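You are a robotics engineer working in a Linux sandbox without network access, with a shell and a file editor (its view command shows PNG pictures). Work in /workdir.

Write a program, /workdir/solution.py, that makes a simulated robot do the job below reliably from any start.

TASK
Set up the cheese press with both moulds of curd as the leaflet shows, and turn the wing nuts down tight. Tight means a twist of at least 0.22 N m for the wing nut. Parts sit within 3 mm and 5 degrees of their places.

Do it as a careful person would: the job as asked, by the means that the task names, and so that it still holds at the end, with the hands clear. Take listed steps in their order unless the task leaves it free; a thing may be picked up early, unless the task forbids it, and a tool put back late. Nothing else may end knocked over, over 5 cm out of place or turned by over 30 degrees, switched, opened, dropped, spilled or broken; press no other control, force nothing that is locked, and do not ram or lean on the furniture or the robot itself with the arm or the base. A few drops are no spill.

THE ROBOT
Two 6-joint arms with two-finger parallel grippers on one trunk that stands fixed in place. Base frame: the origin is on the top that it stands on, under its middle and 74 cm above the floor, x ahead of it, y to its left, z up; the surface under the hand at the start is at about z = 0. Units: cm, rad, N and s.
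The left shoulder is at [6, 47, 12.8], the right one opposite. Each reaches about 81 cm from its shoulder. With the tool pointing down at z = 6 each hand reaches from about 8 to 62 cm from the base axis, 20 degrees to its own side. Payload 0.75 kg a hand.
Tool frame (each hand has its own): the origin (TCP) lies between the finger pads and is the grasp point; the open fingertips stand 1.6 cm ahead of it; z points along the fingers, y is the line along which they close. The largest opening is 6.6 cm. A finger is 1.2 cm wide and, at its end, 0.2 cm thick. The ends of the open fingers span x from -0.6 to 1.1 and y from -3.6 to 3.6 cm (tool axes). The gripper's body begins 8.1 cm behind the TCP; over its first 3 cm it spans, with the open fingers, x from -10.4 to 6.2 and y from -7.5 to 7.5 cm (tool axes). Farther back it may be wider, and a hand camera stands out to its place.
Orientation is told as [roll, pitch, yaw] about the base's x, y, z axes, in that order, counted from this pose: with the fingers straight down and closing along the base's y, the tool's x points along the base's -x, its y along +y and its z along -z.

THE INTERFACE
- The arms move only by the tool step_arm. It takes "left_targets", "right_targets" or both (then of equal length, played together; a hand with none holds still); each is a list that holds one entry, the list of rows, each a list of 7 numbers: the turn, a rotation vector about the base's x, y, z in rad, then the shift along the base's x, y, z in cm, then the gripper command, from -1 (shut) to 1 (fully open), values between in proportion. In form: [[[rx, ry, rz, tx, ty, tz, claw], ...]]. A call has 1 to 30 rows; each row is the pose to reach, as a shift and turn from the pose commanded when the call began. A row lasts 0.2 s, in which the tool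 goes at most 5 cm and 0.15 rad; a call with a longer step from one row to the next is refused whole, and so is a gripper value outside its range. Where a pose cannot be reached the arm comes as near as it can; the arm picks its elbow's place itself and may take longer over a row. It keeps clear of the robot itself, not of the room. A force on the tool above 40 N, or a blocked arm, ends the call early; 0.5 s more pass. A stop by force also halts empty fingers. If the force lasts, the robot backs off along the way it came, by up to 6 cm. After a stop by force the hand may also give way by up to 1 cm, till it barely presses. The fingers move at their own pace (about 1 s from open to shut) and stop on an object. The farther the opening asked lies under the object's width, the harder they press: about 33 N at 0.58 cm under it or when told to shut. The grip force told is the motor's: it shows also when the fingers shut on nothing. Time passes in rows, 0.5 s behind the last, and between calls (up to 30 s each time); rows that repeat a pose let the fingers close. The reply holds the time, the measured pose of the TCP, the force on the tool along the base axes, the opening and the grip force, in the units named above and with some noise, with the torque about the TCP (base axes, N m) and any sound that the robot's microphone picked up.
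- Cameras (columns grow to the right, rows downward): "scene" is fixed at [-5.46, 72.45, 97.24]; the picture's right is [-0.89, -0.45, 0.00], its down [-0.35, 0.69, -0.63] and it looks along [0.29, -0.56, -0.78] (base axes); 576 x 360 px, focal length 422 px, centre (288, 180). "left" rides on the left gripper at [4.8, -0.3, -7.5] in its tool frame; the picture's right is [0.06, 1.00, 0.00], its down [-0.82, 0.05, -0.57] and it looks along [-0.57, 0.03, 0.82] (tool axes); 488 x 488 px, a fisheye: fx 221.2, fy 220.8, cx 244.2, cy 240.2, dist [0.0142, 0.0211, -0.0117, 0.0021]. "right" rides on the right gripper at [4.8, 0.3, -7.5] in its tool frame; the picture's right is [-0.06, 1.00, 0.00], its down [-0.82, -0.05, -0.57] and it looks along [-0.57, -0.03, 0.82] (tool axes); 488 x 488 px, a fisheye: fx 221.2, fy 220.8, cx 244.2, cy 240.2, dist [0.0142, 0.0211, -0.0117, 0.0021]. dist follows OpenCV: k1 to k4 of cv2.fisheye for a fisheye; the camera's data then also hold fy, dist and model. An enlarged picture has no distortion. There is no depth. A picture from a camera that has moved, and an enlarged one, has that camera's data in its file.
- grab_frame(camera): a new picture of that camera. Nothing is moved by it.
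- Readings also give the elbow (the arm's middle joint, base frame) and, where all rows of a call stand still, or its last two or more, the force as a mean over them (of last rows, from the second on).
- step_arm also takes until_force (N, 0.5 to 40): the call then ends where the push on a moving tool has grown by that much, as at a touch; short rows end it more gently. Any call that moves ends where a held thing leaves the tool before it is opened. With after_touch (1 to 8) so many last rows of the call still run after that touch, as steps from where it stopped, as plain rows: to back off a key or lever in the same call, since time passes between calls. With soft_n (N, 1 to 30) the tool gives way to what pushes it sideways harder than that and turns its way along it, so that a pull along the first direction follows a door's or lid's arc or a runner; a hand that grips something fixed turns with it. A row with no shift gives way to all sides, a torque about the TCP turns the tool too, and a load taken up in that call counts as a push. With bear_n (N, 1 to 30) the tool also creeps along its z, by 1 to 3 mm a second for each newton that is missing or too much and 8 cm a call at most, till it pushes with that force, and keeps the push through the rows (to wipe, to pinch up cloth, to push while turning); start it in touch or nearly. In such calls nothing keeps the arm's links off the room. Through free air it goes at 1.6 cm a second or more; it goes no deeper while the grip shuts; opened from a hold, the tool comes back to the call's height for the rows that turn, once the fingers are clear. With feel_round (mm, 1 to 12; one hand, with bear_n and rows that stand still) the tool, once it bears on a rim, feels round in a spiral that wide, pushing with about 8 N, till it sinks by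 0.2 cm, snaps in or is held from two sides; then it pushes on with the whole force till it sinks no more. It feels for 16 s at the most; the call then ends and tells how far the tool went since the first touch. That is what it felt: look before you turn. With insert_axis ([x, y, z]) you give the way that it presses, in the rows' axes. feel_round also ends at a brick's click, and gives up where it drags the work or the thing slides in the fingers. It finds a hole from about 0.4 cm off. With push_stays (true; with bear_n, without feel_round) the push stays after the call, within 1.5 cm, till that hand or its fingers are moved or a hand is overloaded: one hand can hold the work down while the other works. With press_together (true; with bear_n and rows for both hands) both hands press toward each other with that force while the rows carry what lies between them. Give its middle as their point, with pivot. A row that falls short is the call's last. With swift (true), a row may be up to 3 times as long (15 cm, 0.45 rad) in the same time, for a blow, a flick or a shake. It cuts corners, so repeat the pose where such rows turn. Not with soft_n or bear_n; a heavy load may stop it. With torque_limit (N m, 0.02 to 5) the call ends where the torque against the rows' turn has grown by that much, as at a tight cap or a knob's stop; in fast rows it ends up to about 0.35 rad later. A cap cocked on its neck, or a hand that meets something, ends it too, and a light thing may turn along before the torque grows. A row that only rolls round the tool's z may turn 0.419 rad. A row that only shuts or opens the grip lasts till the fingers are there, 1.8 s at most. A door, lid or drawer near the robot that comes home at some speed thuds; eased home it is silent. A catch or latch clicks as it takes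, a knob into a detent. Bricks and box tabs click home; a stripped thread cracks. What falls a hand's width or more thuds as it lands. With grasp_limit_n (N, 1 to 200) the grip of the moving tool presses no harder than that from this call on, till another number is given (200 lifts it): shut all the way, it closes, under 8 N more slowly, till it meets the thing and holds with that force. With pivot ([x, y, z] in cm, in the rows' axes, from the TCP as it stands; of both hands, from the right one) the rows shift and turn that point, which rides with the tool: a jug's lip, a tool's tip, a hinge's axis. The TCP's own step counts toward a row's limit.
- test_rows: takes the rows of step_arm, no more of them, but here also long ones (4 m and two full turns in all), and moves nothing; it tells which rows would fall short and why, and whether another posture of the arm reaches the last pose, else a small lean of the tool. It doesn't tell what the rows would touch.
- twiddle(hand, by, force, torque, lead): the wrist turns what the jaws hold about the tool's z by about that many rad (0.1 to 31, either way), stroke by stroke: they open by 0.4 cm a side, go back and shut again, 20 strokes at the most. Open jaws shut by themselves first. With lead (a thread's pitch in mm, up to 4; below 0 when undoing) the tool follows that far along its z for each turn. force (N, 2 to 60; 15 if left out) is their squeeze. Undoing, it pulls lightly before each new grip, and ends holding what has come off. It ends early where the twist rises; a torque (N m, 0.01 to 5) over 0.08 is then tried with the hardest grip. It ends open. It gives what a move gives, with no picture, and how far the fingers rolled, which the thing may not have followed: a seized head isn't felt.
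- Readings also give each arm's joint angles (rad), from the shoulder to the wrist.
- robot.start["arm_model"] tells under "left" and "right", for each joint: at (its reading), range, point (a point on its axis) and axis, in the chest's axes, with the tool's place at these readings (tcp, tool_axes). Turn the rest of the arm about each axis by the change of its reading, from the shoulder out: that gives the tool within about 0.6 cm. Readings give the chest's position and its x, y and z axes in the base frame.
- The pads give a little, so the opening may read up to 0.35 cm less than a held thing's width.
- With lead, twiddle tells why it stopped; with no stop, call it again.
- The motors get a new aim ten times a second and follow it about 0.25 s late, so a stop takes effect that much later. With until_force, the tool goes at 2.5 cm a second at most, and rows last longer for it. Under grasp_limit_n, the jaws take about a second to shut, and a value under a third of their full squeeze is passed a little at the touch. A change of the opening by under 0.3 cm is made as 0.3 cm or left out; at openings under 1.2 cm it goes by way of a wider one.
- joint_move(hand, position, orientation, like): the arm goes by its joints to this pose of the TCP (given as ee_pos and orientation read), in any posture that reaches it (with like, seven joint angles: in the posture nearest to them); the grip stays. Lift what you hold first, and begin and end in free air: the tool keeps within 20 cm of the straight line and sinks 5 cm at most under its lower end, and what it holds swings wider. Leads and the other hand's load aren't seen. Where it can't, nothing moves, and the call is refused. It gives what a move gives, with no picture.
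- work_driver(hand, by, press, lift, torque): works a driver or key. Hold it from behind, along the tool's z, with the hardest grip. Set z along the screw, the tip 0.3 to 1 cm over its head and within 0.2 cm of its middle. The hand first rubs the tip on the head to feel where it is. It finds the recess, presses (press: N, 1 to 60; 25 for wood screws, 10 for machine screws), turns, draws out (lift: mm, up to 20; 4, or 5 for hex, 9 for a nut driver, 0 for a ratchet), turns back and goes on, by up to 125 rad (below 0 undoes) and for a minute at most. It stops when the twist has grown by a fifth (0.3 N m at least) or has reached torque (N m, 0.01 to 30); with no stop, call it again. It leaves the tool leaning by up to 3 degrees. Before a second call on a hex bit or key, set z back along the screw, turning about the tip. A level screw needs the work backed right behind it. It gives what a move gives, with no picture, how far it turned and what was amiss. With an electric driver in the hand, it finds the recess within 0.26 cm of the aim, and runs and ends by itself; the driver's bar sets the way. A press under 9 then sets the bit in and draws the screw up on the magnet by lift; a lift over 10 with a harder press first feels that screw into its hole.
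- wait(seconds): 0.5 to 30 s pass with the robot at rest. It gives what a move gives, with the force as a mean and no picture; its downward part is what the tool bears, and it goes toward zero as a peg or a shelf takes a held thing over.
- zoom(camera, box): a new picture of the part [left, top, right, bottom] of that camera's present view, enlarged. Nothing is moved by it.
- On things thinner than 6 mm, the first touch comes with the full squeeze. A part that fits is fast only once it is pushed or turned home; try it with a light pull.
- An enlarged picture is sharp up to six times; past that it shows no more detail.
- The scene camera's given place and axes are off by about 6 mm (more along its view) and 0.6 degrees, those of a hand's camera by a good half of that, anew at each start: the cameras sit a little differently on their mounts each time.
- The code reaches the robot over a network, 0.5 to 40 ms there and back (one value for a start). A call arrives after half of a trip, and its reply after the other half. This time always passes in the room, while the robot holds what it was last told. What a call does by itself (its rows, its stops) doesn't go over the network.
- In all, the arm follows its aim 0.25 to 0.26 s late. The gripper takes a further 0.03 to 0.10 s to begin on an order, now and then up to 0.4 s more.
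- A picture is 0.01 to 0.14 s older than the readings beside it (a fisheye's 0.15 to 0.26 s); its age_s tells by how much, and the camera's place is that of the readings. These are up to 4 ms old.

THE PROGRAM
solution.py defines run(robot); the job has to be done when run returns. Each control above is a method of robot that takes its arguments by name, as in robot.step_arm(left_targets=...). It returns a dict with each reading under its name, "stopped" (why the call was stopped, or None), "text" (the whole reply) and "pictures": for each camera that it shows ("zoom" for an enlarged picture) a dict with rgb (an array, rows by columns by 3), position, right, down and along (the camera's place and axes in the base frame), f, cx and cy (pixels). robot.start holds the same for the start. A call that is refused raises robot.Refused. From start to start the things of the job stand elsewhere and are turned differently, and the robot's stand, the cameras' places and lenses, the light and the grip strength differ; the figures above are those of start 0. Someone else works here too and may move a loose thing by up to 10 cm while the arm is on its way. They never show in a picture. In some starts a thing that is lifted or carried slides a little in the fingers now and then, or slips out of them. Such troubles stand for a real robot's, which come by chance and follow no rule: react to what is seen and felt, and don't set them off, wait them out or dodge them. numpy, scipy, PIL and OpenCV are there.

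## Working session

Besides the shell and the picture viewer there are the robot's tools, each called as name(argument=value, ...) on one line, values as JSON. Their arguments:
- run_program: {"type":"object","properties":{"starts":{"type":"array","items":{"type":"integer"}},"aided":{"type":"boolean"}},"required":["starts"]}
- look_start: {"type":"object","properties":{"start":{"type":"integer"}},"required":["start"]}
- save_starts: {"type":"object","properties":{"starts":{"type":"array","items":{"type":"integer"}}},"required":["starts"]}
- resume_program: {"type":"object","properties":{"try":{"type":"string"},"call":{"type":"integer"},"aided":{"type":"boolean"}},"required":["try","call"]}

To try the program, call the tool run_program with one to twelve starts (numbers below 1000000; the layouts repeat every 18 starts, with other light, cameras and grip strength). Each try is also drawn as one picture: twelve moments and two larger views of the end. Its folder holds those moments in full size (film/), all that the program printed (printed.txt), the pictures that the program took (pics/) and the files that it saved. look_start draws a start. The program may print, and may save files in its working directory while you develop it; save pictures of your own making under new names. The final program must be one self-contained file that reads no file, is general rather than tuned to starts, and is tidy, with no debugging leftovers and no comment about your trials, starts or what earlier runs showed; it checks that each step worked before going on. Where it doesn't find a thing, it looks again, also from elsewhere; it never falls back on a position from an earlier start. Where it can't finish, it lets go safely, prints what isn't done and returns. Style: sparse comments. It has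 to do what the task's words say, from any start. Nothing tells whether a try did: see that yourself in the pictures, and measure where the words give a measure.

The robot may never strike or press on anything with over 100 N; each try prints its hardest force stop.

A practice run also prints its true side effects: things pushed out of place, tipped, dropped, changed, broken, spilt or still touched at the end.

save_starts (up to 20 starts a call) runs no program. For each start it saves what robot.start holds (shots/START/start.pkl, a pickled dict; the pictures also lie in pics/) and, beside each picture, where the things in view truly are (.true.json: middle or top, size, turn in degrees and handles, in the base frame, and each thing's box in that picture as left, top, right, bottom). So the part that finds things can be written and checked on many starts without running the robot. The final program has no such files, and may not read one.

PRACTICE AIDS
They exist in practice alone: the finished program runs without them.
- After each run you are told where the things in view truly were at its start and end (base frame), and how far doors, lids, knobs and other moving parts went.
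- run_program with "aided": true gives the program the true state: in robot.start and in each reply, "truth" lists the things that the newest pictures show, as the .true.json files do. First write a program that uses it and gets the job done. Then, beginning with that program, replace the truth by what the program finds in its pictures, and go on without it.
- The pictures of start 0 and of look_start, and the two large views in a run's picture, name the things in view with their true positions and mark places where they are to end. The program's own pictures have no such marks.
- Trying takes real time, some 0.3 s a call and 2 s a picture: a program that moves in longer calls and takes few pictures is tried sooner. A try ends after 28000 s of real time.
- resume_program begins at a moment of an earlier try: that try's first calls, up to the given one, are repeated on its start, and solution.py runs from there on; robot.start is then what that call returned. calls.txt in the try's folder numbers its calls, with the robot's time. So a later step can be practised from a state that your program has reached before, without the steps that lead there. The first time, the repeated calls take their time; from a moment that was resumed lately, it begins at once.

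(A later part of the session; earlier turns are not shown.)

```bash
cd /workdir && grep -n "" runs/050_start226/notes.txt | grep -n -i -B30 -A40 "hold collar" | sed -n 1,200p | cut -c1-220
```

```text
293-293:[558] moving [ 0.01 -0.06 -0.02]
294-294:[560] hold spring 2.15 0.82 66 [-0.08 -1.66 -0.02] [-0.03 -0.01 -0.12]
295-295:[563] moving [ 0.04 -0.05 -0.04]
296-296:[565] moving [ 0.04 -0.04 -0.04]
297-297:[567] hold spring 2.15 0.81 66 [-0.   -0.14  0.  ] [ 0.01  0.   -0.03]
298-298:[568] moving [ 0.04 -0.04 -0.04]
299-299:[570] moving [ 0.04 -0.05 -0.04]
300-300:[572] seat press 0.85 82 [-0.    0.06  0.11]
301-301:[573] moving [ 0.04 -0.04 -0.04]
302-302:[575] moving [ 0.04 -0.05 -0.04]
303-303:[577]  close 0.95 38 [-0.01  0.01 -0.02]
304-304:[579]   settle 2.16 [-0.01  0.    0.    0.07  0.02 -0.82] [ 0.   0.   0.  -2.7  0.   0. ]
305-305:[580]   settle 1.88 [-0.01  0.01  0.   -0.01  0.11 -0.77] [0.   0.   0.   0.   0.   6.86]
306-306:[581] entry 4.92 [-0.05 -0.1  -0.11] [ 0.01 -0.17  4.94] [-0.8 -2.4 -0.5]
307-307:[582]   down 0.00 [0.01 0.01 4.25] 4.25 [-2.1 -4.6 -2. ] 
308-308:[583]   down 0.00 [0.06 0.04 3.26] 3.26 [1.1 7.2 1. ] 
309-309:[584]   down 0.14 [ 0.01 -0.01  2.84] 2.84 [2.2 6.3 2. ] 
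310-310:[585]   down 0.14 [0.01 0.   2.29] 2.29 [1.3 6.7 1.5] 
311-311:[586]   down 0.18 [-0.03 -0.08  1.79] 1.79 [1.1 7.2 1.1] 
312-312:[587]   down 0.38 [-0.02 -0.06  1.43] 1.43 [0.5 6.8 1.4] 
313-313:[588]   down 0.53 [-0.05 -0.09  1.04] 1.03 [ 0.7  6.5 -0.8] 
314-314:[589]   down 0.26 [-0.09 -0.14  0.26] 0.25 [-0.6  6.1  0.7] 
315-315:[592] left w+0(1,0)t0 c+1(1,0)t0 f-1(0,0)t0 c-1(0,0)t0 f+1(1,-1)t0
316-316:[593] moving [ 0.03 -0.06 -0.01]
317-317:[595] moving [ 0.04 -0.07 -0.02]
318-318:[597] placed spring 0.97 60 [ 0.28 -0.14  0.  ] [-0.03 -0.05  0.01] true [20.0, 10.7, 12.7] y-83 t0
319-319:[597] plan collar right 1.90 2.55 lean 0.00 0.00  [ 18.34 -28.96   1.78]
320-320:[603] confirm collar [ 17.94 -29.03   0.63] 63.44 0.91 0.80 true [18.0, -28.6, 0.5] y-70 t0
321-321:[606]   settle 1.31 [-0.01  0.01 -0.   -0.02 -0.05 -0.29] [ 0.    0.    0.    0.   -3.29  0.  ]
322-322:[607] take [-0.09 -0.08 -0.15]
323:323:[610] hold collar 2.49 0.77 59 [ 0.25  1.24 -0.08] [-0.04 -0.02 -0.09]
324:324:[613] hold collar 2.49 0.81 59 [ 0.22 -0.01 -0.03] [ 0.02  0.01 -0.04]
325-325:[614] seat press 0.91 97 [-0.01  0.07 -0.01]
326-326:[615]  close 0.75 8 [ 0.04 -0.07  0.01]
327-327:[617]   settle 8.30 [-0.02  0.01  0.   -0.07  0.15 -0.76] [0.   0.   0.   5.56 0.   0.  ]
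328-328:[618]   settle 1.11 [-0.02  0.01 -0.    0.05  0.11 -0.73] [0. 0. 0. 0. 0. 0.]
329-329:[619] entry 1.82 [-0.09  0.39 -0.02] [-0.09 -0.04  1.55] [-0.4  0.2  0.9]
330-330:[620]   down 0.00 [-0.07 -0.02  1.22] 1.22 [0.2 1.  0.5] 
331-331:[621]   down 0.00 [-0.07 -0.06  0.5 ] 0.50 [-0.4  0.5 -0.4] 
332-332:[622]   down 0.00 [-0.04 -0.    0.11] 0.11 [-0.7  0.4  1.7] 
333-333:[623]   down 0.20 [-0.04  0.01  0.06] 0.06 [-1.1 -2.9 10.8] 
334-334:[626] left w+0(1,0)t0 c+1(1,0)t0 f-1(0,0)t0 c-1(0,0)t0 f+1(1,-1)t0
335-335:[627] placed collar 0.96 52 [-0.03  1.57  0.  ] [-0.01  0.02  0.13] true [20.0, -10.8, 14.8] y-88 t0
336-336:[627] plan collar right 5.97 2.55 lean 0.00 0.00 relay [33.  0.] [ 25.62 -27.76   1.98]
337-337:[633] confirm collar [ 25.36 -27.97   0.61] 0.00 0.92 0.83 true [25.4, -27.5, 0.5] y-75 t0
338-338:[636]   settle 0.54 [-0.01  0.01 -0.01 -0.06 -0.11 -0.39] [0.  0.  0.  0.  0.  6.4]
339-339:[637] take [-0.18 -0.13 -0.29]
340:340:[640] hold collar 2.46 0.76 59 [-0.21  1.25  0.01] [ 0.   -0.02  0.  ]
341:341:[643] hold collar 2.46 0.80 59 [ 0.08 -0.05 -0.02] [-0.  0.  0.]
342-342:[646] entry 0 [ 0.08 -0.11 -0.06] [ 0.1  -0.02  0.05] [-2.5 -4.   7.5]
343-343:[647]   down 0.30 [ 0.11 -0.02  0.05] 0.05 [-1.6 -2.8 10.6] 
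344-344:[651] left w+0(1,0)t0 c+1(1,0)t0 f-1(0,0)t0 c-1(0,0)t0 f+1(1,-1)t0
345-345:[651] plan collar left 2.29 2.55 lean 0.00 0.00  [33.36 -0.02  1.86]
346-346:[658] confirm collar [33.32 -0.03  0.69] -0.04 0.88 0.83 true [33.1, 0.4, 0.5] y-120 t0
347-347:[661]   settle 1.70 [ 0.01  0.   -0.    0.03 -0.05 -0.2 ] [ 0.    0.    0.    0.   -3.29  0.  ]
348-348:[662] take [-0.09  0.11 -0.29]
349:349:[666] hold collar 2.46 0.77 62 [-0.13  0.82 -0.01] [-0.11 -0.   -0.01]
350-350:[669] moving [-0.03 -0.09  0.01]
351-351:[671] moving [-0.03 -0.08  0.01]
352:352:[673] hold collar 2.46 0.82 60 [-0.67  1.28  0.04] [ 0.03 -0.   -0.04]
353-353:[674] moving [-0.03 -0.09  0.  ]
354-354:[676] moving [-0.03 -0.09  0.  ]
355-355:[678] seat press 0.81 90 [-0.02 -0.06 -0.02]
356-356:[679] moving [-0.03 -0.09  0.  ]
357-357:[681] moving [-0.03 -0.1   0.02]
358-358:[683]  close 0.96 27 [-0.02  0.01 -0.  ]
359-359:[685]   settle 1.19 [ 0.02  0.    0.    0.06 -0.07 -0.61] [0. 0. 0. 0. 0. 0.]
360-360:[686] entry 1.82 [-0.81 -0.06 -0.36] [-0.07  0.01  2.05] [0.  0.5 8.9]
361-361:[687]   down 0.00 [-0.07 -0.15  1.6 ] 1.60 [-0.5 -0.5  9.8] 
362-362:[688]   down 0.15 [-0.07 -0.14  1.45] 1.45 [-0.7  1.4 14.1] 
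363-363:[689]   down 0.12 [-0.11 -0.13  1.12] 1.12 [-1.6  1.5 13.4] 
364-364:[690]   down 0.31 [-0.11 -0.17  0.76] 0.76 [-2.3  3.  16.4] 
365-365:[691]   down 0.00 [-0.11 -0.17 -0.01] -0.01 [-0.7  0.6 14. ] 
366-366:[694] left w+0(1,0)t0 c+1(1,0)t0 f-1(0,0)t0 c-1(0,0)t0 f+1(1,-1)t0
367-367:[695] moving [-0.04 -0.12  0.01]
368-368:[697] moving [-0.05 -0.11  0.01]
369-369:[699] placed collar 0.37 54 [0.22 1.06 0.  ] [-0.03  0.02  0.06] true [20.0, -10.8, 14.8] y-88 t0
370-370:[702] moving [-0.04 -0.12  0.02]
371-371:[704] moving [-0.05 -0.11  0.01]
372-372:[707] moving [-0.05 -0.11  0.02]
373-373:[709] moving [-0.04 -0.12  0.01]
374-374:[711] placed collar 0.45 56 [-1.25 -0.04  0.  ] [-0.06 -0.04  0.03] true [20.0, -10.8, 14.8] y-88 t0
375-375:[714] placed collar 0.34 53 [-2.44 -1.18  0.01] [ 0.14  0.   -0.03] true [20.0, -10.8, 14.8] y-88 t0
376-376:[716] moving [ 0.01 -0.07 -0.01]
377-377:[718] moving [ 0.   -0.06 -0.01]
378-378:[721] moving [ 0.   -0.06 -0.01]
379-379:[723] placed collar 0.38 56 [-0.13  1.98 -0.  ] [ 0.08  0.02 -0.12] true [20.0, -10.8, 14.8] y-88 t0
380-380:[725] lead [19.59 12.07 12.47] 90.00 0.94
381-381:[726] moving [ 0.09 -0.07  0.06]
382-382:[728] sized collar [20.17 11.95 12.97] 3.58 97.72 0.35 0.08 0.47 true [3.5, 4.8, 1.2] y43 t90
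383-383:[730] moving [-0.   -0.07  0.02]
384-384:[732] moving [ 0.   -0.08  0.02]
385-385:[734] lead [3.87 4.63 1.27] 90.00 1.26
386-386:[735] moving [-0.06 -0.02  0.03]
387-387:[737] sized collar [4.57 4.55 1.28] 79.06 90.52 0.43 0.00 0.84 true [3.5, 4.8, 1.2] y43 t90
388-388:[737] lead [20.24 12.07 12.47] 90.00 1.00
389-389:[738] sized collar [19.36 12.04 13.13] 1.99 95.27 0.42 0.08 0.54 true [3.5, 4.8, 1.2] y43 t90
390-390:[740] moving [-0.04 -0.1   0.02]
391-391:[742] moving [-0.05 -0.1   0.02]
392-392:[746] lead [4.13 4.5  1.27] 90.00 1.30
```

```bash
cd /workdir && for d in runs/050_*; do echo == $d; grep -n "trouble\|blocked" $d/notes.txt | cut -c1-200; grep -c moving $d/notes.txt; done; cat dev/debug.py; cat src/b_shapes.py | sed -n 95,209p
```

```text
== runs/050_start224
213:[430] blocked 2.36
381:[715] blocked 1.88
168
== runs/050_start225
132:[280] trouble the mould is not where it was
205:[417] trouble the follower is not where it was
240:[481] blocked 1.95
367:[709] trouble the left hand was stopped on its way
380:[740] trouble the left hand was stopped on its way
418:[826] trouble the spring does not lie well in the fingers
433:[857] trouble the left hand was stopped on its way
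450:[892] trouble the robot refused a move: row 1 steps farther than a row can; nothing moved
585:[1158] blocked 1.68
241
== runs/050_start226
127:[255] trouble the left hand was stopped on its way
168
== runs/050_start227
94:[185] trouble the mould is not where it was
48
== runs/050_start228
354:[674] trouble the wing nut did not go into its place
442:[858] trouble the fingers did not get round the wing nut
108
== runs/050_start232
314:[573] trouble the collar is not where it was
85


# ================================================================ development aids (not in the final program)
import pickle as _pickle, time as _time
np.set_printoptions(precision=2, suppress=True, linewidth=220)
_LOG, _NOTES = [], []


class _Recorder:
    def __init__(self, robot):
        self._robot, self.start, self.Refused, self.n = robot, robot.start, robot.Refused, 0
        _LOG.append((0, "start", {}, _strip(robot.start)))

    def __getattr__(self, name):
        def call(**k):
            r = getattr(self._robot, name)(**k)
            self.n += 1
            _LOG.append((self.n, name, k, _strip(r)))
            return r
        return call


def _strip(r):
    r = dict(r)
    r["pictures"] = {c: {k: v for k, v in p.items() if k != "rgb"} for c, p in r.get("pictures", {}).items()}
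    return r


def say(*a):
    _NOTES.append(f"[{len(_LOG) - 1}] " + " ".join(f"{v:.2f}" if isinstance(v, float) else str(v) for v in a))


def draw(p, items, scale=1):
    im = cv2.resize(np.clip(p.rgb, 0, 255).astype(np.uint8)[:, :, ::-1].copy(), None, fx=scale, fy=scale, interpolation=cv2.INTER_CUBIC)
    for (shape, pose, *o), col in zip(items, itertools.cycle([(0, 255, 0), (255, 0, 255), (0, 255, 255), (255, 255, 0)])):
        E = p.outline(shape, pose, *o)
        if len(E):
            for u in p.project(apply(pose, E[:, :3])):
                cv2.circle(im, tuple((u * scale * 4 - 2).astype(int)), 4, col, -1, shift=2)
    return im


def _finish():
    _pickle.dump(_LOG, open("log.pkl", "wb"))
    open("notes.txt", "w").write("\n".join(_NOTES) + "\n")


_SNAPS = [0]


def snap(tag, p, *items):
    _SNAPS[0] += 1
    cv2.imwrite(f"s{len(_LOG) - 1:04d}_{tag}.jpg", draw(p, items))


_STATES = {}


def keep(job):
    rig, s = job.rig, _LOG[0][3]
    _STATES[len(_LOG) - 1] = _pickle.loads(_pickle.dumps(dict(
        start={k: v for k, v in s.items() if k not in ("truth", "taken", "text")}, state=rig.state, guess=rig.guess, cov=rig.cov, card=job.card,
        reply={k: v for k, v in rig.reply.items() if k.startswith(("left_", "right_"))},
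        grey={a.side: g for a, g in job.grey.items()}, active=[a.side for a in job.active],
        aimed=[a.aimed for a in job.arms], arms=[(a.slack, a.claw, a.hold, None if a.load is None else job.parts.index(a.load)) for a in job.arms],
        parts=[(p.pose, p.found, p.seated) for p in job.parts])))
    _pickle.dump(_STATES, open("states.pkl", "wb"))


def restore(robot, blob):
    import base64
    d = _pickle.loads(base64.b64decode(blob))
    rec = _Recorder(robot)
    start = dict(d["start"])
    start["pictures"] = {c: dict(p, rgb=np.zeros((488, 488, 3), np.uint8)) for c, p in start["pictures"].items()}
    rec.start = start
    _LOG[0] = (0, "start", {}, _strip(start))
    job = Job(rec)
    rig = job.rig
    rig.state, rig.guess, rig.cov, job.card, rig.reply = d["state"], d["guess"], d["cov"], d["card"], d["reply"]
    for a, (slack, claw, hold, load) in zip(job.arms, d["arms"]):
        a.errors, a.slack, a.claw, a.hold = rig.state[rig.share(a)[:-3]], slack, claw, hold
        a.load = None if load is None else job.parts[load]
        a.read()
        a.aimed = d['aimed'][job.arms.index(a)] if 'aimed' in d else a.q
        if a.side in d["grey"]: job.grey[a] = d["grey"][a.side]
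    job.active = [a for a in job.arms if a.side in d["active"]]
    for p, v in zip(job.parts, d["parts"]):
        p.pose, p.found, p.seated = v
    return job


def nuts(job):
    return " ".join(f"{t['centre']} {t['yaw']:.0f} {t['tilt']:.0f}" for t in job.rig.reply.get("truth", []) if t["name"] == "wing nut" and t["centre"][2] > 5)


def truly(job, part, pose=None):
    pose = part.pose if pose is None else pose
    c = apply(pose, part.shape.middle)
    T = [t for e in _LOG[-3:] for t in e[3].get("truth", []) if part.shape.name in t["name"] and (part.shape is COLLAR) == ("collar" in t["name"])]
    if not T:
        return ""
    t = min(T[::-1], key=lambda t: norm(t["centre"] - c))
    return f"true {t['centre']} y{t['yaw']:.0f} t{t['tilt']:.0f}"




def pan_truth(arm):
    if not AIDED[0]:
        return ""
    r = arm.rig.robot.grab_frame(camera=arm.side)
    return " ".join(f"{t['name'][:5]} {t['centre']} y{t['yaw']:.1f} t{t['tilt']:.1f}" for t in r.get("truth", []) if "pan" in t["name"] or "base" in t["name"] or t["name"] == "cheese press")


AIDED = [False]


def stack_truth(arm):
    T = [t for t in arm.rig.reply.get("truth", []) if t["name"] in ("whey pan", "cheese mould", "follower") and t["centre"][2] > 2.8]
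    P = np.round(arm.rig.press[:2, 3] / 5) * 5
    out = []
    for t in T:
        o = np.array(t["centre"][:2]) - P
        s = 0 if t["name"] == "whey pan" else np.sign(o[1])
        out.append("%s%+d(%d,%d)t%.0f" % (t["name"][0], s, *np.round((o - (0, 3.9 * s)) * 10), t["tilt"]))
    return " ".join(out)

    def outline(self, eye):
        """The edge points that can be seen from eye, in the thing's own frame."""
        E = self.edges
        parts = [E[E[:, 7] * np.sum(np.cross(E[:, 3:6], UP) * (eye - E[:, :3]), 1) >= 0]]
        for at, r, z0, z1, n in self.sides:
            d = eye[:2] - at
            if norm(d) > r * 1.2:
                for a in np.arctan2(d[1], d[0]) + np.arccos(r / norm(d)) * np.array([1, -1]):
                    x, y = at[0] + r * np.cos(a), at[1] + r * np.sin(a)
                    parts.append(line((x, y, z0), (x, y, z1), n))
        E = np.vstack(parts)
        for solid in self.solids:
            E = E[~solid.hides(eye, E[:, :3], -0.025)]
        return E


AXIS = (0.0, 0.0)
RODS, RINGS = ((10.8, 0.0), (-10.8, 0.0)), ((3.9, 0.0), (-3.9, 0.0))
BASE_TOP, SHOULDER, ROD_TIP = 2.38, 14.3, 16.12

PRESS = Shape(
    "press",
    [oblong(13, 7, BASE_TOP, 32, 18), oblong(13, 7, 0, 16, 8), oblong(8.68, 5.18, BASE_TOP, 16, 9)]
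    + [circle(0.3, ROD_TIP, 12, at) for at in RODS] + [circle(0.4, ROD_TIP - 0.23, 8, at) for at in RODS],
    [block(13, 7, (0, BASE_TOP))] + [drum(0.59, BASE_TOP, SHOULDER, at) for at in RODS]
    + [drum(0.39, SHOULDER, ROD_TIP - 0.23, at) for at in RODS]
    + [drum(0.39, ROD_TIP - 0.23, ROD_TIP, at, 0.3) for at in RODS],
    [(at, 0.6, 4.5, SHOULDER - 0.3, 14) for at in RODS] + [(at, 0.4, SHOULDER + 0.4, ROD_TIP - 0.3, 4) for at in RODS],
    oblong(12, 6, BASE_TOP, 12, 6), "wood", np.pi)

PAN = Shape(
    "whey pan",
    [by_hue(oblong(8.43, 4.93, 0.25, 30, 24, 0.8)), by_hue(from_inside(oblong(8.5, 5, 2.1, 36, 28, 0.8)))]
    + [loop for at in RINGS for loop in (
        circle(3.085, 0.8, 24, at), circle(3.32, 0.8, 36, at), from_outside(circle(3.35, 0.3, 30, at)),
        from_inside(circle(2.98, 0.3, 36, at)), from_outside(circle(2.99, 0.7, 36, at)))],
    [block(8.48, (s * 4.72, s * 4.98), (0.3, 2.1)) for s in (1, -1)]
    + [block((s * 8.22, s * 8.48), 4.98, (0.3, 2.1)) for s in (1, -1)] + [block(8.42, 4.92, (0, 0.28))],
    (), np.vstack([oblong(8.15, 4.65, 1.5, 8, 5), oblong(8.55, 5.05, 1.5, 8, 5)]), "blue", np.pi, height=2.4)

RIM = Shape("rim", [by_hue(from_inside(oblong(8.5, 5, 2.25, 40, 30, 0.8)))], [])

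MOULD = Shape(
    "mould", [circle(2.89, 5.13, 40), circle(2.6, 5.13, 28), circle(2.9, 0.08, 32)], [drum(2.88, 0.05, 5.13)],
    [(AXIS, 2.9, 0.5, 4.7, 8)], circle(0.9, 5.13, 10), "curd", rests=(0, 90), rocks=0.45)

LIP = Shape("lip", [circle(2.6, 5.13, 40)], [])

FOLLOWER = Shape(
    "follower", [circle(2.5, 1.12, 40), circle(1.39, 3.87, 28), circle(2.5, 0.03, 32)],
    [drum(2.5, 0, 1.12), drum(1.39, 1.12, 3.87)], [(AXIS, 1.39, 1.5, 3.6, 6)],
    np.vstack([circle(0.8, 3.87, 8), circle(2, 1.12, 12), circle(2.51, 0.6, 12)]), "wood", rests=(0, 112, 180), rocks=0.65)

BAR = Shape(
    "bar", [oblong(12.98, 1.79, 1.96, 36, 7), oblong(12.98, 1.79, 0.05, 20, 4)] + [circle(0.68, 1.94, 12, at) for at in RODS],
    [block(12.98, 1.79, (0, 1.96))], (), np.vstack([oblong(9, 0.9, 1.96, 10, 1), oblong(9, 1.8, 1, 5, 1)]), "wood", np.pi,
    rests=(0, 90), rocks=0.87)

SPRING = Shape(
    "spring", [circle(1.07, 2.66, 28), circle(0.685, 2.66, 16), circle(1.07, 0.3, 20)], [drum(1.07, 0.3, 2.66)],
    [(AXIS, 1.07, 0.5, 2.45, 8)], np.vstack([circle(0.87, 2.66, 8), circle(1.08, 1.5, 16)]), "red",
    rests=(0, 90), rocks=0.3)

COLLAR = Shape(
    "collar", [circle(1.275, 0.97, 32), circle(0.46, 0.97, 14), circle(1.275, 0.02, 24)], [drum(1.275, 0, 0.97)],
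    [(AXIS, 1.275, 0, 0.97, 2)], np.vstack([circle(0.87, 0.97, 8), circle(1.28, 0.5, 16)]), "brass",
    rests=(0, 90), rocks=0.7)

WING = ((0.79, 1.24), (1.17, 2.45), (1.9, 2.45), (2.16, 2.12), (2.16, 0.9), (0.92, 0.27))
NUT = Shape(
    "wing nut",
    [circle(0.92, 1.24, 22), circle(0.425, 1.24, 16), circle(0.92, 0.03, 14)]
    + [line((s * a[0], y, a[1]), (s * b[0], y, b[1]), n) for s in (1, -1) for y in (0.215, -0.215)
       for a, b, n in zip(WING, WING[1:], (3, 3, 1, 2, 2))],
    [drum(0.92, 0, 1.24)] + [Solid([(s * x, y, z) for x, z in WING for y in (0.215, -0.215)]) for s in (1, -1)],
    [(AXIS, 0.92, 0, 1.24, 2)], np.vstack([circle(0.68, 1.24, 10), circle(0.93, 0.6, 10)]), "grey", np.pi,
    rests=(0, 90, 120), rocks=0.5)


def on_card(u, v):
    return u, -9.65 + v * 0.451, v * 0.892


CARD = Shape(
    "leaflet",
    [line(on_card(-21, v), on_card(21, v), n) for v, n in ((0, 30), (14, 12), (29.7, 30))]
    + [line(on_card(s * u, 0.8), on_card(s * u, v), n) for s in (1, -1)
       for u, v, n in ((4.05, 26.6, 7), (12.15, 26.6, 7), (21, 29.7, 24))],
    [Solid([(x, y, z) for x in (21, -21) for y, z in ((-9.65, 0), (3.75, 26.5), (9.65, 0))])])

FINGERTIP = 1.66
RAIL = block((-2.3, 2.7), 7.5, (-10.6, -8))
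HAND = [RAIL, Solid([(x, s * y, z) for x, y in ((2.7, 7.5), (4.6, 4)) for s in (1, -1) for z in (-10.6, -8.8)]),
        block((2.7, 6.2), 1.6, (-10, -7.7)), block((-10.5, -2.3), 2.6, (-14.6, -9.6)), drum(4.5, -24, -10.6)]


@functools.lru_cache(64)
def fingers(width):
    """The two fingers in the tool's frame."""
    sections = ((FINGERTIP, -0.25, 0.85, 0.2), (-1, -0.8, 1.45, 1.25), (-5, -2, 2.5, 3.0), (-8, -2, 2.5, 3.4))
    return [Solid([(x, side * (width / 2 + y), z) for z, *xs, thick in sections for x in xs for y in (0, thick)])
            for side in (1, -1)]


OPEN_HAND = np.vstack([solid.shell(1.5) for solid in HAND[:4] + fingers(6.6)])


def finger_outline(width):
    y, edges = width / 2, []
    for s in (1, -1):
        edges += [line((0.82, s * y, FINGERTIP), (-0.2, s * y, FINGERTIP), 10),
                  line((-0.2, s * y, FINGERTIP), (-0.78, s * y, -2), 16),
                  line((0.82, s * (y + 0.07), FINGERTIP), (1.37, s * (y + 1.19), -1), 12)]
    return Shape("fingers", edges, [])
```

```bash
cd /workdir && grep -v moving runs/050_start225/notes.txt | sed -n '/^\[69[0-9]\]/,/^\[90[0-9]\]/p' | cut -c1-200 | head -90; cat runs/050_start225/printed.txt | tail -20; echo; grep -v moving runs/050_start228/notes.txt | sed -n '/^\[6[3-7][0-9]\]/p' | cut -c1-200 | head -60
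```

```text
[699] confirm spring [11.94  5.97  1.33] 60.11 0.83 0.95 true [11.9, 5.9, 1.5] y-65 t0
[703]   settle 3.76 [ 0.   -0.   -0.    0.15  0.01 -0.09] [ 0.    0.    0.   -7.68  0.    2.92]
[704]   settle 1.05 [ 0.    0.   -0.    0.04 -0.06  0.  ] [ 0. -0.  0.  0.  0.  0.]
[704] take [-0.04  0.06 -0.  ]
[707] hold spring 2.14 0.85 63 [-0.09 -0.13  0.03] [-0.01  0.03 -0.03]
[709] trouble the left hand was stopped on its way
[714] confirm spring [13.51  6.29  1.46] 45.00 0.92 0.97 true [13.5, 6.3, 1.5] y-51 t0
[714] plan spring left 2.22 2.15 lean 0.00 0.00  [13.3   6.43  2.99]
[727] confirm spring [13.58  6.35  1.5 ] 45.00 0.86 0.95 true [13.5, 6.3, 1.5] y-51 t0
[731]   settle 1.75 [ 0.01  0.   -0.   -0.05 -0.03 -0.3 ] [ 0.    0.    0.    1.99 -3.76 -5.17]
[732] take [-0.02  0.12 -0.15]
[739] hold spring 2.14 0.83 66 [-0.38 -1.08 -0.04] [ 0.06  0.01 -0.21]
[740] trouble the left hand was stopped on its way
[746] confirm spring [11.95  9.34  1.28] 116.57 0.59 0.49 true [12.0, 9.3, 1.1] y-154 t90
[746] lead [12.04  9.23  1.07] 90.00 1.24
[749] sized spring [11.9   9.41  1.07] 23.31 90.09 0.71 0.00 0.84 true [12.0, 9.3, 1.1] y-154 t90
[749] plan spring left 12.64 2.15 lean 64.91 25.00 relay [30. 24.] [11.4  10.56  2.02]
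[762] sized spring [11.96  9.63  1.07] 23.06 89.94 0.64 0.00 0.81 true [12.0, 9.3, 1.1] y-154 t90
[766]   settle 2.57 [ 0.01 -0.    0.    0.1   0.02 -0.27] [  0.     0.     0.   -15.4    0.    16.26]
[767]   settle 6.41 [ 0.01  0.   -0.   -0.18  0.01 -0.25] [  0.     0.     0.    21.44  -3.56 -26.78]
[768]   settle 2.59 [ 0.02 -0.01  0.    0.04  0.05 -0.23] [ 0.    0.    0.   -8.11  0.    0.  ]
[770] take [-0.05  0.03 -0.01]
[777] hold spring 2.14 0.70 65 [-1.09 -2.05 -0.72] [0.45 0.02 0.62]
[789] hold spring 2.14 0.64 66 [ 0.01 -0.29 -0.91] [ 0.02 -0.03 -0.11]
[792] entry 0 [-0.63 -0.58  0.14] [ 0.13 -0.11  0.19] [-1.3  1.4  6.9]
[793]   down 0.29 [ 0.26 -0.25  0.18] 0.18 [-2.1  3.  11.1] 
[796] left w+0(-1,1)t0 c-1(-1,1)t0 f-1(-1,1)t0 c+1(0,0)t0 f+1(-1,0)t0
[800] confirm spring [29.9  24.04  1.36] 45.00 0.96 0.96 true [29.9, 24.0, 1.5] y115 t0
[800] plan spring left 1.34 2.15 lean 0.00 0.00  [30.02 23.82  2.89]
[812] confirm spring [29.86 24.16  1.57] 45.00 0.83 0.94 true [29.9, 24.0, 1.5] y115 t0
[816]   settle 3.86 [ 0.    0.01 -0.   -0.02 -0.12 -0.18] [ 0.    0.    0.    5.79 -4.61 -5.4 ]
[817]   settle 2.09 [ 0.    0.   -0.    0.01 -0.1  -0.03] [ 0.    0.    0.    3.95 -3.06 -4.23]
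[818]   settle 6.21 [ 0.01  0.01 -0.   -0.06  0.11  0.01] [ 0.   -0.    0.   -2.63  7.99  0.  ]
[819] take [-0.07  0.07 -0.03]
[826] hold spring 0.00 0.82 17 [-0.06  0.44  0.02] [ 0.12 -0.08  0.07]
[826] trouble the spring does not lie well in the fingers
[830] confirm spring [29.41 24.43  1.34] -0.00 0.97 0.97 true [29.5, 24.4, 1.5] y118 t0
[830] plan spring left 1.32 2.15 lean 0.00 0.00  [29.53 24.22  2.87]
[842] confirm spring [29.36 24.5   1.54] -0.00 0.83 0.93 true [29.5, 24.4, 1.5] y118 t0
[846]   settle 2.09 [ 0.    0.01  0.    0.04 -0.   -0.29] [ 0.    0.    0.    0.   -4.66  0.  ]
[847]   settle 2.32 [ 0.    0.01  0.    0.04 -0.01 -0.28] [ 0.    0.    0.    0.   -4.84  0.  ]
[848]   settle 0.76 [ 0.01  0.01  0.   -0.01  0.01 -0.21] [0.   0.   0.   0.   0.   1.45]
[849] take [-0.02  0.06 -0.14]
[856] hold spring 2.06 0.81 62 [-0.02 -0.64  0.07] [-0.08  0.01 -0.02]
[857] trouble the left hand was stopped on its way
[862] confirm spring [33.11 19.01  1.3 ] 123.69 0.59 0.54 true [33.1, 19.0, 1.1] y29 t90
[862] lead [32.85 18.81  1.07] 90.00 1.27
[863] sized spring [32.88 19.4   1.07] 27.47 90.11 0.68 0.00 0.78 true [33.1, 19.0, 1.1] y29 t90
[863] plan spring left 12.49 2.15 lean 64.89 25.00 relay [30. 24.] [32.31 20.51  2.02]
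[875] sized spring [33.09 19.3   1.07] 26.29 89.99 0.61 0.00 0.82 true [33.1, 19.0, 1.1] y29 t90
[879]   settle 13.69 [-0.01  0.01 -0.    0.01 -0.22 -0.26] [  0.     0.     0.    33.13  -8.95 -21.37]
[880]   settle 2.18 [ 0.    0.   -0.01  0.07  0.   -0.19] [ 0.    0.    0.    0.   -5.39  0.  ]
[881]   settle 2.57 [ 0.    0.01 -0.01 -0.11 -0.01 -0.2 ] [ 0.    0.    0.    8.65  3.48 -3.83]
[883] take [-0.03 -0.09  0.04]
[890] hold spring 2.14 0.55 36 [ 0.25  0.04 -0.29] [-0.16  0.01  0.19]
[892] trouble the robot refused a move: row 1 steps farther than a row can; nothing moved
[898] entry 0 [-0.74 -1.59 -0.56] [ 0.24 -0.31  0.64] [-2.5  3.8 12.7]
[899]   down 0.21 [ 0.37 -0.43  0.56] 0.54 [-1.7  3.8 14.4] 
[900]   down 0.32 [ 0.46 -0.52  0.37] 0.35 [-1.3  2.9 12.5] 
The press is set up and both wing nuts are tight.

[632] confirm collar [14.85 -2.67  0.63] 90.46 0.90 0.83 true [14.4, -2.8, 0.5] y-63 t0
[635]   settle 3.76 [ 0.01  0.    0.   -0.11  0.17 -0.27] [0.   0.   0.   3.46 6.16 0.  ]
[636]   settle 12.64 [-0.01 -0.    0.    0.07 -0.27  0.08] [  0.    -0.     0.     0.   -13.06   0.  ]
[637]   settle 2.08 [ 0.   -0.   -0.    0.05  0.07  0.12] [ 0.   -0.    0.   -3.31  4.27  0.  ]
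[638] take [-0.06 -0.03 -0.13]
[642] hold collar 2.50 0.82 59 [0.67 0.02 0.02] [-0.04  0.    0.01]
[645] hold collar 2.50 0.85 59 [0.13 2.   0.03] [ 0.02 -0.01 -0.02]
[646] seat press 0.96 79 [-0.07  0.04 -0.01]
[647]  close 0.92 36 [-0.04  0.04  0.1 ]
[649]   settle 2.56 [ 0.02  0.01 -0.    0.12 -0.09 -0.91] [ 0.    0.    0.   -1.84 -2.38 -1.79]
[650]   settle 6.28 [ 0.02  0.02  0.    0.    0.   -0.95] [0.   0.   0.   0.   4.48 5.57]
[651]   settle 1.93 [ 0.02  0.02 -0.01  0.08 -0.1  -0.94] [0. 0. 0. 0. 0. 0.]
[652] entry 1.82 [-0.23 -0.61  0.38] [-0.04 -0.05  1.84] [0.9 0.  1.5]
[653]   down 0.00 [0.01 0.04 1.38] 1.38 [1.1 0.1 1.2] 
[654]   down 0.00 [0.06 0.05 0.83] 0.83 [ 0.8 -2.   0.8] 
[655]   down 0.00 [0.05 0.08 0.14] 0.14 [ 1.1 -0.8  0.4] 
[656]   down 0.13 [0.1  0.07 0.02] 0.02 [ 0.1 -0.1  5.6] 
[659] left w+0(-1,1)t0 c-1(-1,0)t0 f-1(-1,-1)t0 c+1(-1,0)t0 f+1(-1,0)t0
[660] placed collar 0.94 54 [ 1.73  0.71 -0.  ] [0.   0.06 0.12] true [30.1, 10.8, 14.8] y-62 t0
[660] plan wing nut right 0.96 4.32 lean 0.00 0.00  [ 25.29 -37.34   2.51]
[666] confirm wing nut [ 24.95 -37.26   1.41] 124.41 0.75 0.80 true [24.7, -37.2, 1.3] y-56 t0
[670]   settle 1.80 [-0.01  0.01  0.   -0.04  0.04 -0.22] [ 0.    0.    0.    2.97 -3.25 -2.11]
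[671] take [-0.23 -0.16 -0.24]
[674] hold wing nut 4.30 0.71 77 [-0.04  0.47  0.01] [-0.01 -0.06 -0.02]
[674] trouble the wing nut did not go into its place
[679] entry 0 [ 0.2  -0.19  0.35] [0.06 0.11 0.11] [-2.3 -0.4 11.4]
```

```bash
cd /workdir && cat dev/trace.py; cat build.sh final.sh resume.sh; cat dev/main_pan.py; ls dev; cat dev/main.py 2>/dev/null; ls src
```

```text
import pickle,sys,numpy as np
np.set_printoptions(precision=2,suppress=True,linewidth=200)
L=pickle.load(open(f'/workdir/runs/{sys.argv[1]}/log.pkl','rb')); side=sys.argv[4]
for n,name,k,r in L[int(sys.argv[2]):int(sys.argv[3])+1]:
    rows=k.get(side+'_targets',[[]])[0]
    if side+'_ee_pos' not in r: print(n,name); continue
    print(n,name[:5],len(rows),np.array(rows[-1]) if rows else '',{a:b for a,b in k.items() if 'targets' not in a},'->',r[side+'_ee_pos'],'q6',r[side+'_joint angles'][-1],'w',r[side+'_grip_width'],r[side+'_finger_force'],r[side+'_wrist_force'],(r['stopped'] or '')[:8]+(r['stopped'] or '')[11:17]+(r['stopped'] or '')[30:48])
#!/bin/bash
cd /workdir && cat src/*.py dev/debug.py ${1:-dev/main.py} > solution.py && python -c "exec(open('solution.py').read())" && wc -l solution.py
#!/bin/bash
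cd /workdir && cat src/*.py dev/main_final.py | grep -v '#D$' > solution.py && python -c "exec(open('solution.py').read())" && wc -l solution.py && grep -n -E "\b(say|snap|keep|nuts|truly)\(" solution.py; python -m pyflakes solution.py 2>/dev/null; true
#!/bin/bash
cd /workdir && python dev/blob.py $1 $2 && cat dev/state.py ${3:-dev/main_resume.py} > tmp/m.py && ./build.sh tmp/m.py


def run(robot):
    job = restore(robot, _BLOB)
    AIDED[0] = True
    try:
        pan, = [p for p in job.parts if p.shape is PAN]
        seat = Seat(PRESS, flat(0, 0, 1.8), BASE_TOP - 1.8)
        slide = job.slide_in
        for off in ((0, 0), (0.2, 0), (-0.2, 0), (0, 0.2), (0, -0.2), (0.2, 0.2), (-0.2, -0.2), (0.2, -0.2), (-0.2, 0.2)):
            say("OFFSET", off)
            PROBES[:] = [job.rig.press[:3, :2] @ off[:2]] * 3
            job.slide_in = (lambda *a: job.lower(*a) or True) if len(off) > 2 else slide
            for _ in range(3):
                try:
                    job.seek([pan])
                    job.bring(pan, seat)
                    say("RESULT ok", pan_truth(job.active[0]))
                    say("SITS", job.sits_right(pan, seat)); pan.pose = nudged(pan.pose, np.r_[0.02, 0, 0, 0, 0, 0])
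                    break
                except Trouble as t:
                    say("RESULT", t)
                    job.recover()
    except Trouble as t:
        print("TROUBLE", t)
        say("TROUBLE", t)
    finally:
        try:
            job.wind_up()
        finally:
            _finish()
after.sh
blob.py
blocks.py
c1.py
c2.py
c3.py
c4.py
c5.py
c6.py
cal1.py
cal2.py
cal3.py
cal4.py
cal5.py
calls.py
core0.py
debug.py
ed.py
fake.py
geo1.py
main.py
main_bar.py
main_drop.py
main_final.py
main_mould.py
main_pan.py
main_pan_far.py
main_resume.py
off.py
slips.py
sounds.py
stack.py
state.py
stops.py
t1.py
t10.py
t11.py
t12.py
t13.py
t14.py
t15.py
t16.py
t17.py
t18.py
t19.py
t2.py
t20.py
t21.py
t22.py
t23.py
t24.py
t25.py
t26.py
t27.py
t28.py
t3.py
t4.py
t5.py
t6.py
t7.py
t8.py
t9.py
trace.py
x1.py
x2.py
x3.py
x_kin.py
x_lib.py


def run(robot):
    job = Job(_Recorder(robot))
    try:
        job.work()
    except (Trouble, Halt) as t:
        print("TROUBLE", t)
        say("TROUBLE", t)
    finally:
        try:
            job.wind_up()
        finally:
            _finish()
a_base.py
b_shapes.py
c_vision.py
d_arm.py
e_find.py
f_plan.py
g_bench.py
h_job.py
```

```bash
cd /workdir && cat > dev/collars.py <<'EOF'
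import glob,re,sys
for d in sorted(glob.glob('/workdir/runs/0[2-9]*')):
    try: L=[l for l in open(d+'/notes.txt') if 'moving' not in l]
    except: continue
    if int(d.split('/')[-1][:3])<int(sys.argv[2]): continue
    for i,l in enumerate(L):
        if ' entry '+sys.argv[1] in l:
            v=re.findall(r'\[([^\]]*)\]',l); h=float(v[2].split()[2]); f=float(v[3].split()[2])
            seq=[(h,f)]; j=i+1
            while j<len(L) and ' down ' in L[j]:
                v=re.findall(r'\[([^\]]*)\]',L[j]); seq.append((float(v[1].split()[2]),float(v[2].split()[2]))); j+=1
            out=''
            for k in range(j,min(j+4,len(L))):
                if 'blocked' in L[k]: out='BLOCKED'; break
                if 'placed' in L[k]: out=' '.join(L[k].split()[1:5]); break
                if 'trouble' in L[k]: out=L[k].strip(); break
            print(d.split('/')[-1],' '.join('%.2f/%.0f'%s for s in seq),'|',out)
EOF
python dev/collars.py 1.82 30 > tmp/collars.txt; wc -l tmp/collars.txt; grep -c BLOCKED tmp/collars.txt; cat tmp/collars.txt | cut -c1-150 | awk '{print}' | head -170
```

```text
119 tmp/collars.txt
16
030_start156 1.51/1 0.90/1 0.22/7 0.22/11 | placed collar 0.91 55
030_start156 2.04/3 1.25/1 0.44/1 0.12/10 0.10/11 | placed collar 0.93 55
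030_start157 1.78/11 1.76/14 | BLOCKED
030_start157 1.88/6 1.84/14 | BLOCKED
030_start157 1.47/1 0.93/1 0.17/0 0.03/10 | placed collar 0.88 56
030_start157 2.06/2 1.43/1 0.84/2 0.25/1 0.14/1 0.06/6 | placed collar 0.91 56
030_start158 1.74/-1 1.37/1 0.91/1 0.39/1 0.06/6 | placed collar 0.94 54
030_start158 1.51/0 1.09/1 0.27/2 0.06/10 | placed collar 0.84 55
030_start159 1.56/0 1.21/1 0.63/1 0.25/2 -0.02/8 | placed collar 0.93 54
030_start159 1.96/4 1.95/7 1.82/9 | BLOCKED
030_start159 1.43/-1 1.25/1 0.66/0 0.13/2 -0.03/4 | placed collar 0.95 57
030_start160 1.47/1 1.02/-0 0.38/0 0.07/6 | placed collar 0.89 57
030_start160 1.72/1 1.18/3 0.55/2 0.14/2 -0.07/10 | placed collar 0.86 58
030_start162 1.56/2 0.99/0 0.31/1 0.09/4 | placed collar 0.89 55
030_start162 1.60/0 1.36/0 1.00/0 0.42/1 0.07/1 | placed collar 0.91 56
030_start163 1.91/2 0.92/1 0.23/2 0.09/8 | placed collar 0.96 57
030_start163 1.53/2 1.15/-1 0.52/1 0.10/2 | placed collar 0.98 46
030_start164 1.88/3 1.18/1 0.18/-0 0.08/9 | placed collar 0.93 54
030_start164 1.51/-0 1.00/1 0.27/2 0.08/6 | placed collar 0.89 55
030_start165 1.47/-0 1.02/0 0.57/3 0.32/3 0.10/2 | placed collar 0.45 56
030_start166 1.95/8 1.88/14 | BLOCKED
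030_start166 1.48/2 1.12/2 0.42/2 0.15/7 0.13/12 | placed collar 0.82 56
030_start166 1.63/0 1.31/1 0.79/1 0.27/0 0.03/0 | placed collar 0.88 56
030_start167 1.59/-0 1.14/1 0.61/1 0.17/1 0.08/11 | placed collar 0.83 54
030_start167 1.52/-1 1.05/1 0.33/1 0.04/6 | placed collar 0.86 56
037_start161 1.68/1 1.09/1 0.31/1 0.09/8 | placed collar 0.96 54
037_start161 1.90/6 1.83/10 | BLOCKED
037_start161 1.83/6 1.13/2 0.32/3 -0.03/8 | placed collar 0.89 56
037_start168 2.04/9 2.04/14 | BLOCKED
037_start168 1.94/4 1.21/2 0.28/1 0.06/10 | placed collar 0.92 51
037_start168 1.66/0 1.23/1 0.67/1 0.26/1 0.10/8 | placed collar 0.93 54
037_start169 1.83/2 1.45/2 0.99/2 0.32/2 0.07/10 | placed collar 0.91 55
037_start169 1.86/2 1.84/2 1.56/1 1.23/1 0.03/1 | placed collar 0.92 52
037_start170 1.56/1 1.14/1 0.43/1 0.17/6 0.15/8 | placed collar 0.96 55
037_start170 1.40/1 0.81/1 0.20/2 0.06/11 | placed collar 0.93 55
037_start171 1.46/0 0.88/1 0.24/2 0.07/11 | placed collar 0.94 53
037_start171 1.75/-0 1.07/1 0.26/1 0.06/7 | placed collar 0.88 56
037_start172 1.71/2 1.34/2 0.87/2 0.32/1 0.12/9 0.10/11 | placed collar 0.91 56
037_start172 1.57/2 1.04/0 0.40/0 0.15/7 0.13/11 | placed collar 0.94 54
037_start173 1.44/0 0.74/1 0.35/3 0.12/8 0.09/12 | placed collar 0.91 54
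037_start173 1.91/1 1.56/2 1.15/3 0.35/1 0.04/6 | placed collar 0.93 56
037_start174 1.35/-0 0.93/1 0.42/2 0.05/2 | placed collar 0.98 54
037_start174 1.49/0 1.07/2 0.41/0 0.07/8 | placed collar 0.91 53
037_start175 1.61/1 1.28/2 0.70/1 0.36/1 0.07/7 | placed collar 0.84 56
037_start175 2.02/2 1.99/7 1.99/10 | BLOCKED
037_start175 2.17/-1 1.55/0 0.86/1 0.45/2 0.18/2 -0.00/9 | placed collar 0.96 55
037_start176 1.95/7 1.29/1 0.35/1 0.13/10 0.12/14 | placed collar 0.91 54
037_start176 1.83/5 1.18/0 0.35/1 0.04/7 | placed collar 0.87 55
037_start177 1.54/0 0.95/1 0.41/1 0.08/1 | placed collar 0.89 55
037_start177 1.83/-2 1.34/-0 0.97/1 0.48/2 0.22/2 0.05/9 | placed collar 0.89 55
037_start178 1.40/1 0.87/2 0.33/2 0.09/8 | placed collar 0.96 53
037_start178 1.73/1 1.37/2 1.22/4 1.06/9 1.04/13 | BLOCKED
037_start178 1.56/1 1.12/2 0.53/2 0.03/2 | placed collar 0.89 56
038_start179 1.84/4 1.33/2 0.81/1 0.04/1 | placed collar 0.84 55
038_start179 1.93/5 1.15/1 0.17/2 0.06/12 | placed collar 0.89 56
038_start180 1.52/0 1.31/2 0.77/1 0.31/2 0.07/6 | placed collar 0.93 55
038_start180 1.47/0 1.13/2 0.56/1 0.17/1 0.02/9 | placed collar 0.91 54
038_start181 1.33/1 0.81/1 0.24/2 0.02/7 | placed collar 0.95 55
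038_start181 1.62/-0 1.27/1 0.79/4 0.17/1 0.05/10 | placed collar 0.90 51
038_start182 1.90/2 1.29/2 0.55/1 0.08/6 | placed collar 0.80 55
038_start182 1.86/1 1.25/2 0.48/2 0.12/8 0.12/12 | placed collar 0.95 56
038_start183 1.63/-1 1.22/1 0.67/0 0.16/1 0.11/10 0.08/12 | placed collar 0.91 56
038_start183 1.46/0 1.12/2 0.50/1 0.12/0 0.03/10 | placed collar 0.91 54
038_start184 1.55/2 1.03/1 0.34/1 0.13/8 0.12/11 | placed collar 0.89 54
038_start184 1.80/2 1.78/5 1.71/5 1.71/5 | BLOCKED
038_start184 1.43/-1 1.39/0 0.81/2 0.12/2 -0.08/2 | placed collar 0.91 55
038_start185 1.67/0 1.13/1 0.29/0 0.05/10 | placed collar 0.87 55
038_start185 1.69/-0 1.08/2 0.58/1 0.28/3 0.03/6 | placed collar 0.91 54
038_start186 1.90/5 1.21/1 0.28/1 0.09/11 | placed collar 0.91 54
038_start186 1.47/-0 1.01/1 0.49/1 0.17/0 0.03/10 | placed collar 0.84 55
038_start187 2.14/12 2.09/16 | BLOCKED
038_start187 2.13/13 2.12/16 | BLOCKED
038_start187 1.51/0 0.98/0 0.31/2 0.08/8 | placed collar 0.84 56
038_start187 2.07/-2 1.66/1 1.12/1 0.49/2 0.15/1 0.10/2 | placed collar 0.94 51
038_start189 1.54/1 1.06/1 0.43/1 0.14/6 0.13/10 | placed collar 0.96 55
038_start189 1.88/6 1.25/2 0.29/1 0.05/8 | placed collar 0.91 55
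038_start190 1.60/1 1.25/2 0.65/1 0.22/1 0.13/10 0.13/12 | placed collar 0.96 54
038_start190 2.02/7 1.98/14 | BLOCKED
038_start190 1.52/0 1.12/0 0.51/2 0.17/7 0.16/10 | placed collar 0.91 56
043_start186 1.66/2 1.18/1 0.43/1 0.02/8 | placed collar 0.91 55
043_start186 1.49/-1 1.10/0 0.48/1 0.08/1 | placed collar 0.89 56
043_start189 1.66/0 1.20/0 0.53/1 0.17/1 0.15/9 | placed collar 0.95 56
043_start189 1.17/-1 0.58/0 0.17/1 0.11/10 0.08/11 | placed collar 0.85 55
043_start201 1.57/1 0.99/1 0.24/1 0.11/10 0.10/12 | placed collar 0.93 56
043_start201 1.73/-0 1.23/2 0.46/3 0.02/8 | placed collar 0.96 55
043_start203 1.79/1 1.27/1 0.51/0 0.06/6 | placed collar 0.94 53
043_start203 1.89/6 1.22/2 0.38/2 0.08/8 | placed collar 0.89 55
043_start204 1.93/4 1.16/-0 0.17/2 0.17/12 | placed collar 0.93 55
043_start204 1.37/1 0.88/1 0.36/1 0.08/5 | placed collar 0.96 54
043_start205 1.44/0 1.00/0 0.39/1 0.15/8 0.13/11 | placed collar 0.93 55
043_start205 1.80/0 1.13/1 0.36/3 -0.01/2 | placed collar 0.90 52
043_start206 1.44/0 1.05/1 0.37/0 0.03/5 | placed collar 0.95 55
043_start206 1.86/3 1.17/1 0.38/2 0.06/7 | placed collar 0.98 55
043_start207 1.53/0 1.14/2 0.46/1 0.05/3 | placed collar 0.83 54
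043_start207 1.46/-1 0.82/0 0.13/1 0.02/11 | placed collar 0.95 56
043_start208 1.65/1 1.13/2 0.42/1 0.10/6 0.10/9 | placed collar 0.95 56
043_start208 1.96/8 1.96/12 | BLOCKED
043_start208 1.99/8 1.88/15 1.85/13 | BLOCKED
043_start208 1.42/1 0.98/1 0.40/0 0.05/1 | placed collar 0.93 55
043_start209 1.41/-0 1.05/2 0.43/2 0.10/1 | placed collar 0.91 55
043_start209 1.58/-1 1.08/1 0.52/1 0.24/1 0.07/9 | placed collar 0.88 56
043_start210 1.42/1 1.02/1 0.55/2 0.25/1 0.04/6 | placed collar 0.93 54
043_start210 1.78/2 1.14/2 0.31/1 0.09/8 | placed collar 0.91 53
043_start211 1.52/0 1.13/2 0.40/2 0.15/9 0.13/11 | placed collar 0.96 54
043_start211 1.83/6 1.75/10 | BLOCKED
043_start211 1.88/3 1.36/1 0.67/2 0.23/1 0.00/6 | placed collar 0.93 56
050_start224 2.00/5 1.89/11 1.87/16 | BLOCKED
050_start224 1.85/4 1.24/1 0.33/1 0.03/8 | placed collar 0.91 56
050_start224 1.41/-0 1.00/0 0.37/2 -0.00/3 | placed collar 0.89 55
050_start225 1.60/0 1.06/1 0.41/2 0.13/8 0.08/12 | placed collar 0.91 54
050_start225 1.45/0 0.92/2 0.26/2 0.11/10 0.08/11 | placed collar 0.95 55
050_start226 1.55/1 1.22/0 0.50/-0 0.11/2 0.06/11 | placed collar 0.96 52
050_start226 2.05/9 1.60/10 1.45/14 1.12/13 0.76/16 -0.01/14 | placed collar 0.37 54
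050_start227 1.68/2 1.12/0 0.54/1 0.26/2 0.20/10 0.16/12 | placed collar 0.95 55
050_start227 1.81/7 1.18/1 0.37/1 0.02/8 | placed collar 0.95 56
050_start228 1.56/1 1.05/1 0.46/0 0.09/1 | placed collar 0.91 56
050_start228 1.84/2 1.38/1 0.83/1 0.14/0 0.02/6 | placed collar 0.94 54
050_start232 1.51/2 1.00/2 0.33/1 0.06/9 | placed collar 0.98 55
050_start232 1.87/-1 1.62/-1 1.19/0 0.61/2 0.29/0 0.05/2 | placed collar 0.96 53
```

```bash
cd /workdir && for e in 4.92 6.92 2.2 0.4; do echo "== $e"; python dev/collars.py "$e " 37 > tmp/c_$e.txt; wc -l < tmp/c_$e.txt; python - <<EOF
e=$e
near=min(0.6,e/2)
for l in open('tmp/c_$e.txt'):
    a=l.split('|')[0].split()
    s=[tuple(map(float,x.split('/'))) for x in a[1:]]
    if any(h>near and f>=7 for h,f in s) or 'BLOCK' in l: print(l.strip()[:190])
EOF
done
```

```text
== 4.92
84
037_start174 4.85/1 4.01/-0 3.04/2 2.83/9 2.19/2 1.56/2 0.96/3 0.28/3 -0.13/2 | placed spring 1.00 60
038_start190 5.23/-3 5.44/-3 5.31/-2 5.15/0 | BLOCKED
043_start186 4.66/0 4.11/1 3.35/1 2.98/8 2.04/2 1.14/1 0.56/4 0.11/3 -0.18/6 | placed spring 1.00 60
043_start208 4.97/1 4.42/1 3.79/1 3.23/1 2.64/1 2.18/0 1.93/2 1.76/2 1.45/-0 | BLOCKED
== 6.92
49
037_start161 7.12/-1 6.49/-3 6.12/1 5.38/1 4.78/2 4.71/7 4.65/9 | BLOCKED
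037_start177 6.62/-1 6.39/-1 5.83/0 5.33/7 4.71/1 3.88/-0 3.00/1 2.33/0 1.70/2 1.07/0 0.50/5 0.45/10 0.43/12 | placed bar 0.80 88
042_start186 7.00/-0 6.37/-0 5.32/0 4.72/1 4.40/1 3.79/1 3.12/0 2.52/1 1.87/2 1.39/10 1.29/12 1.20/14 | BLOCKED
== 2.2
0
== 0.4
0
```

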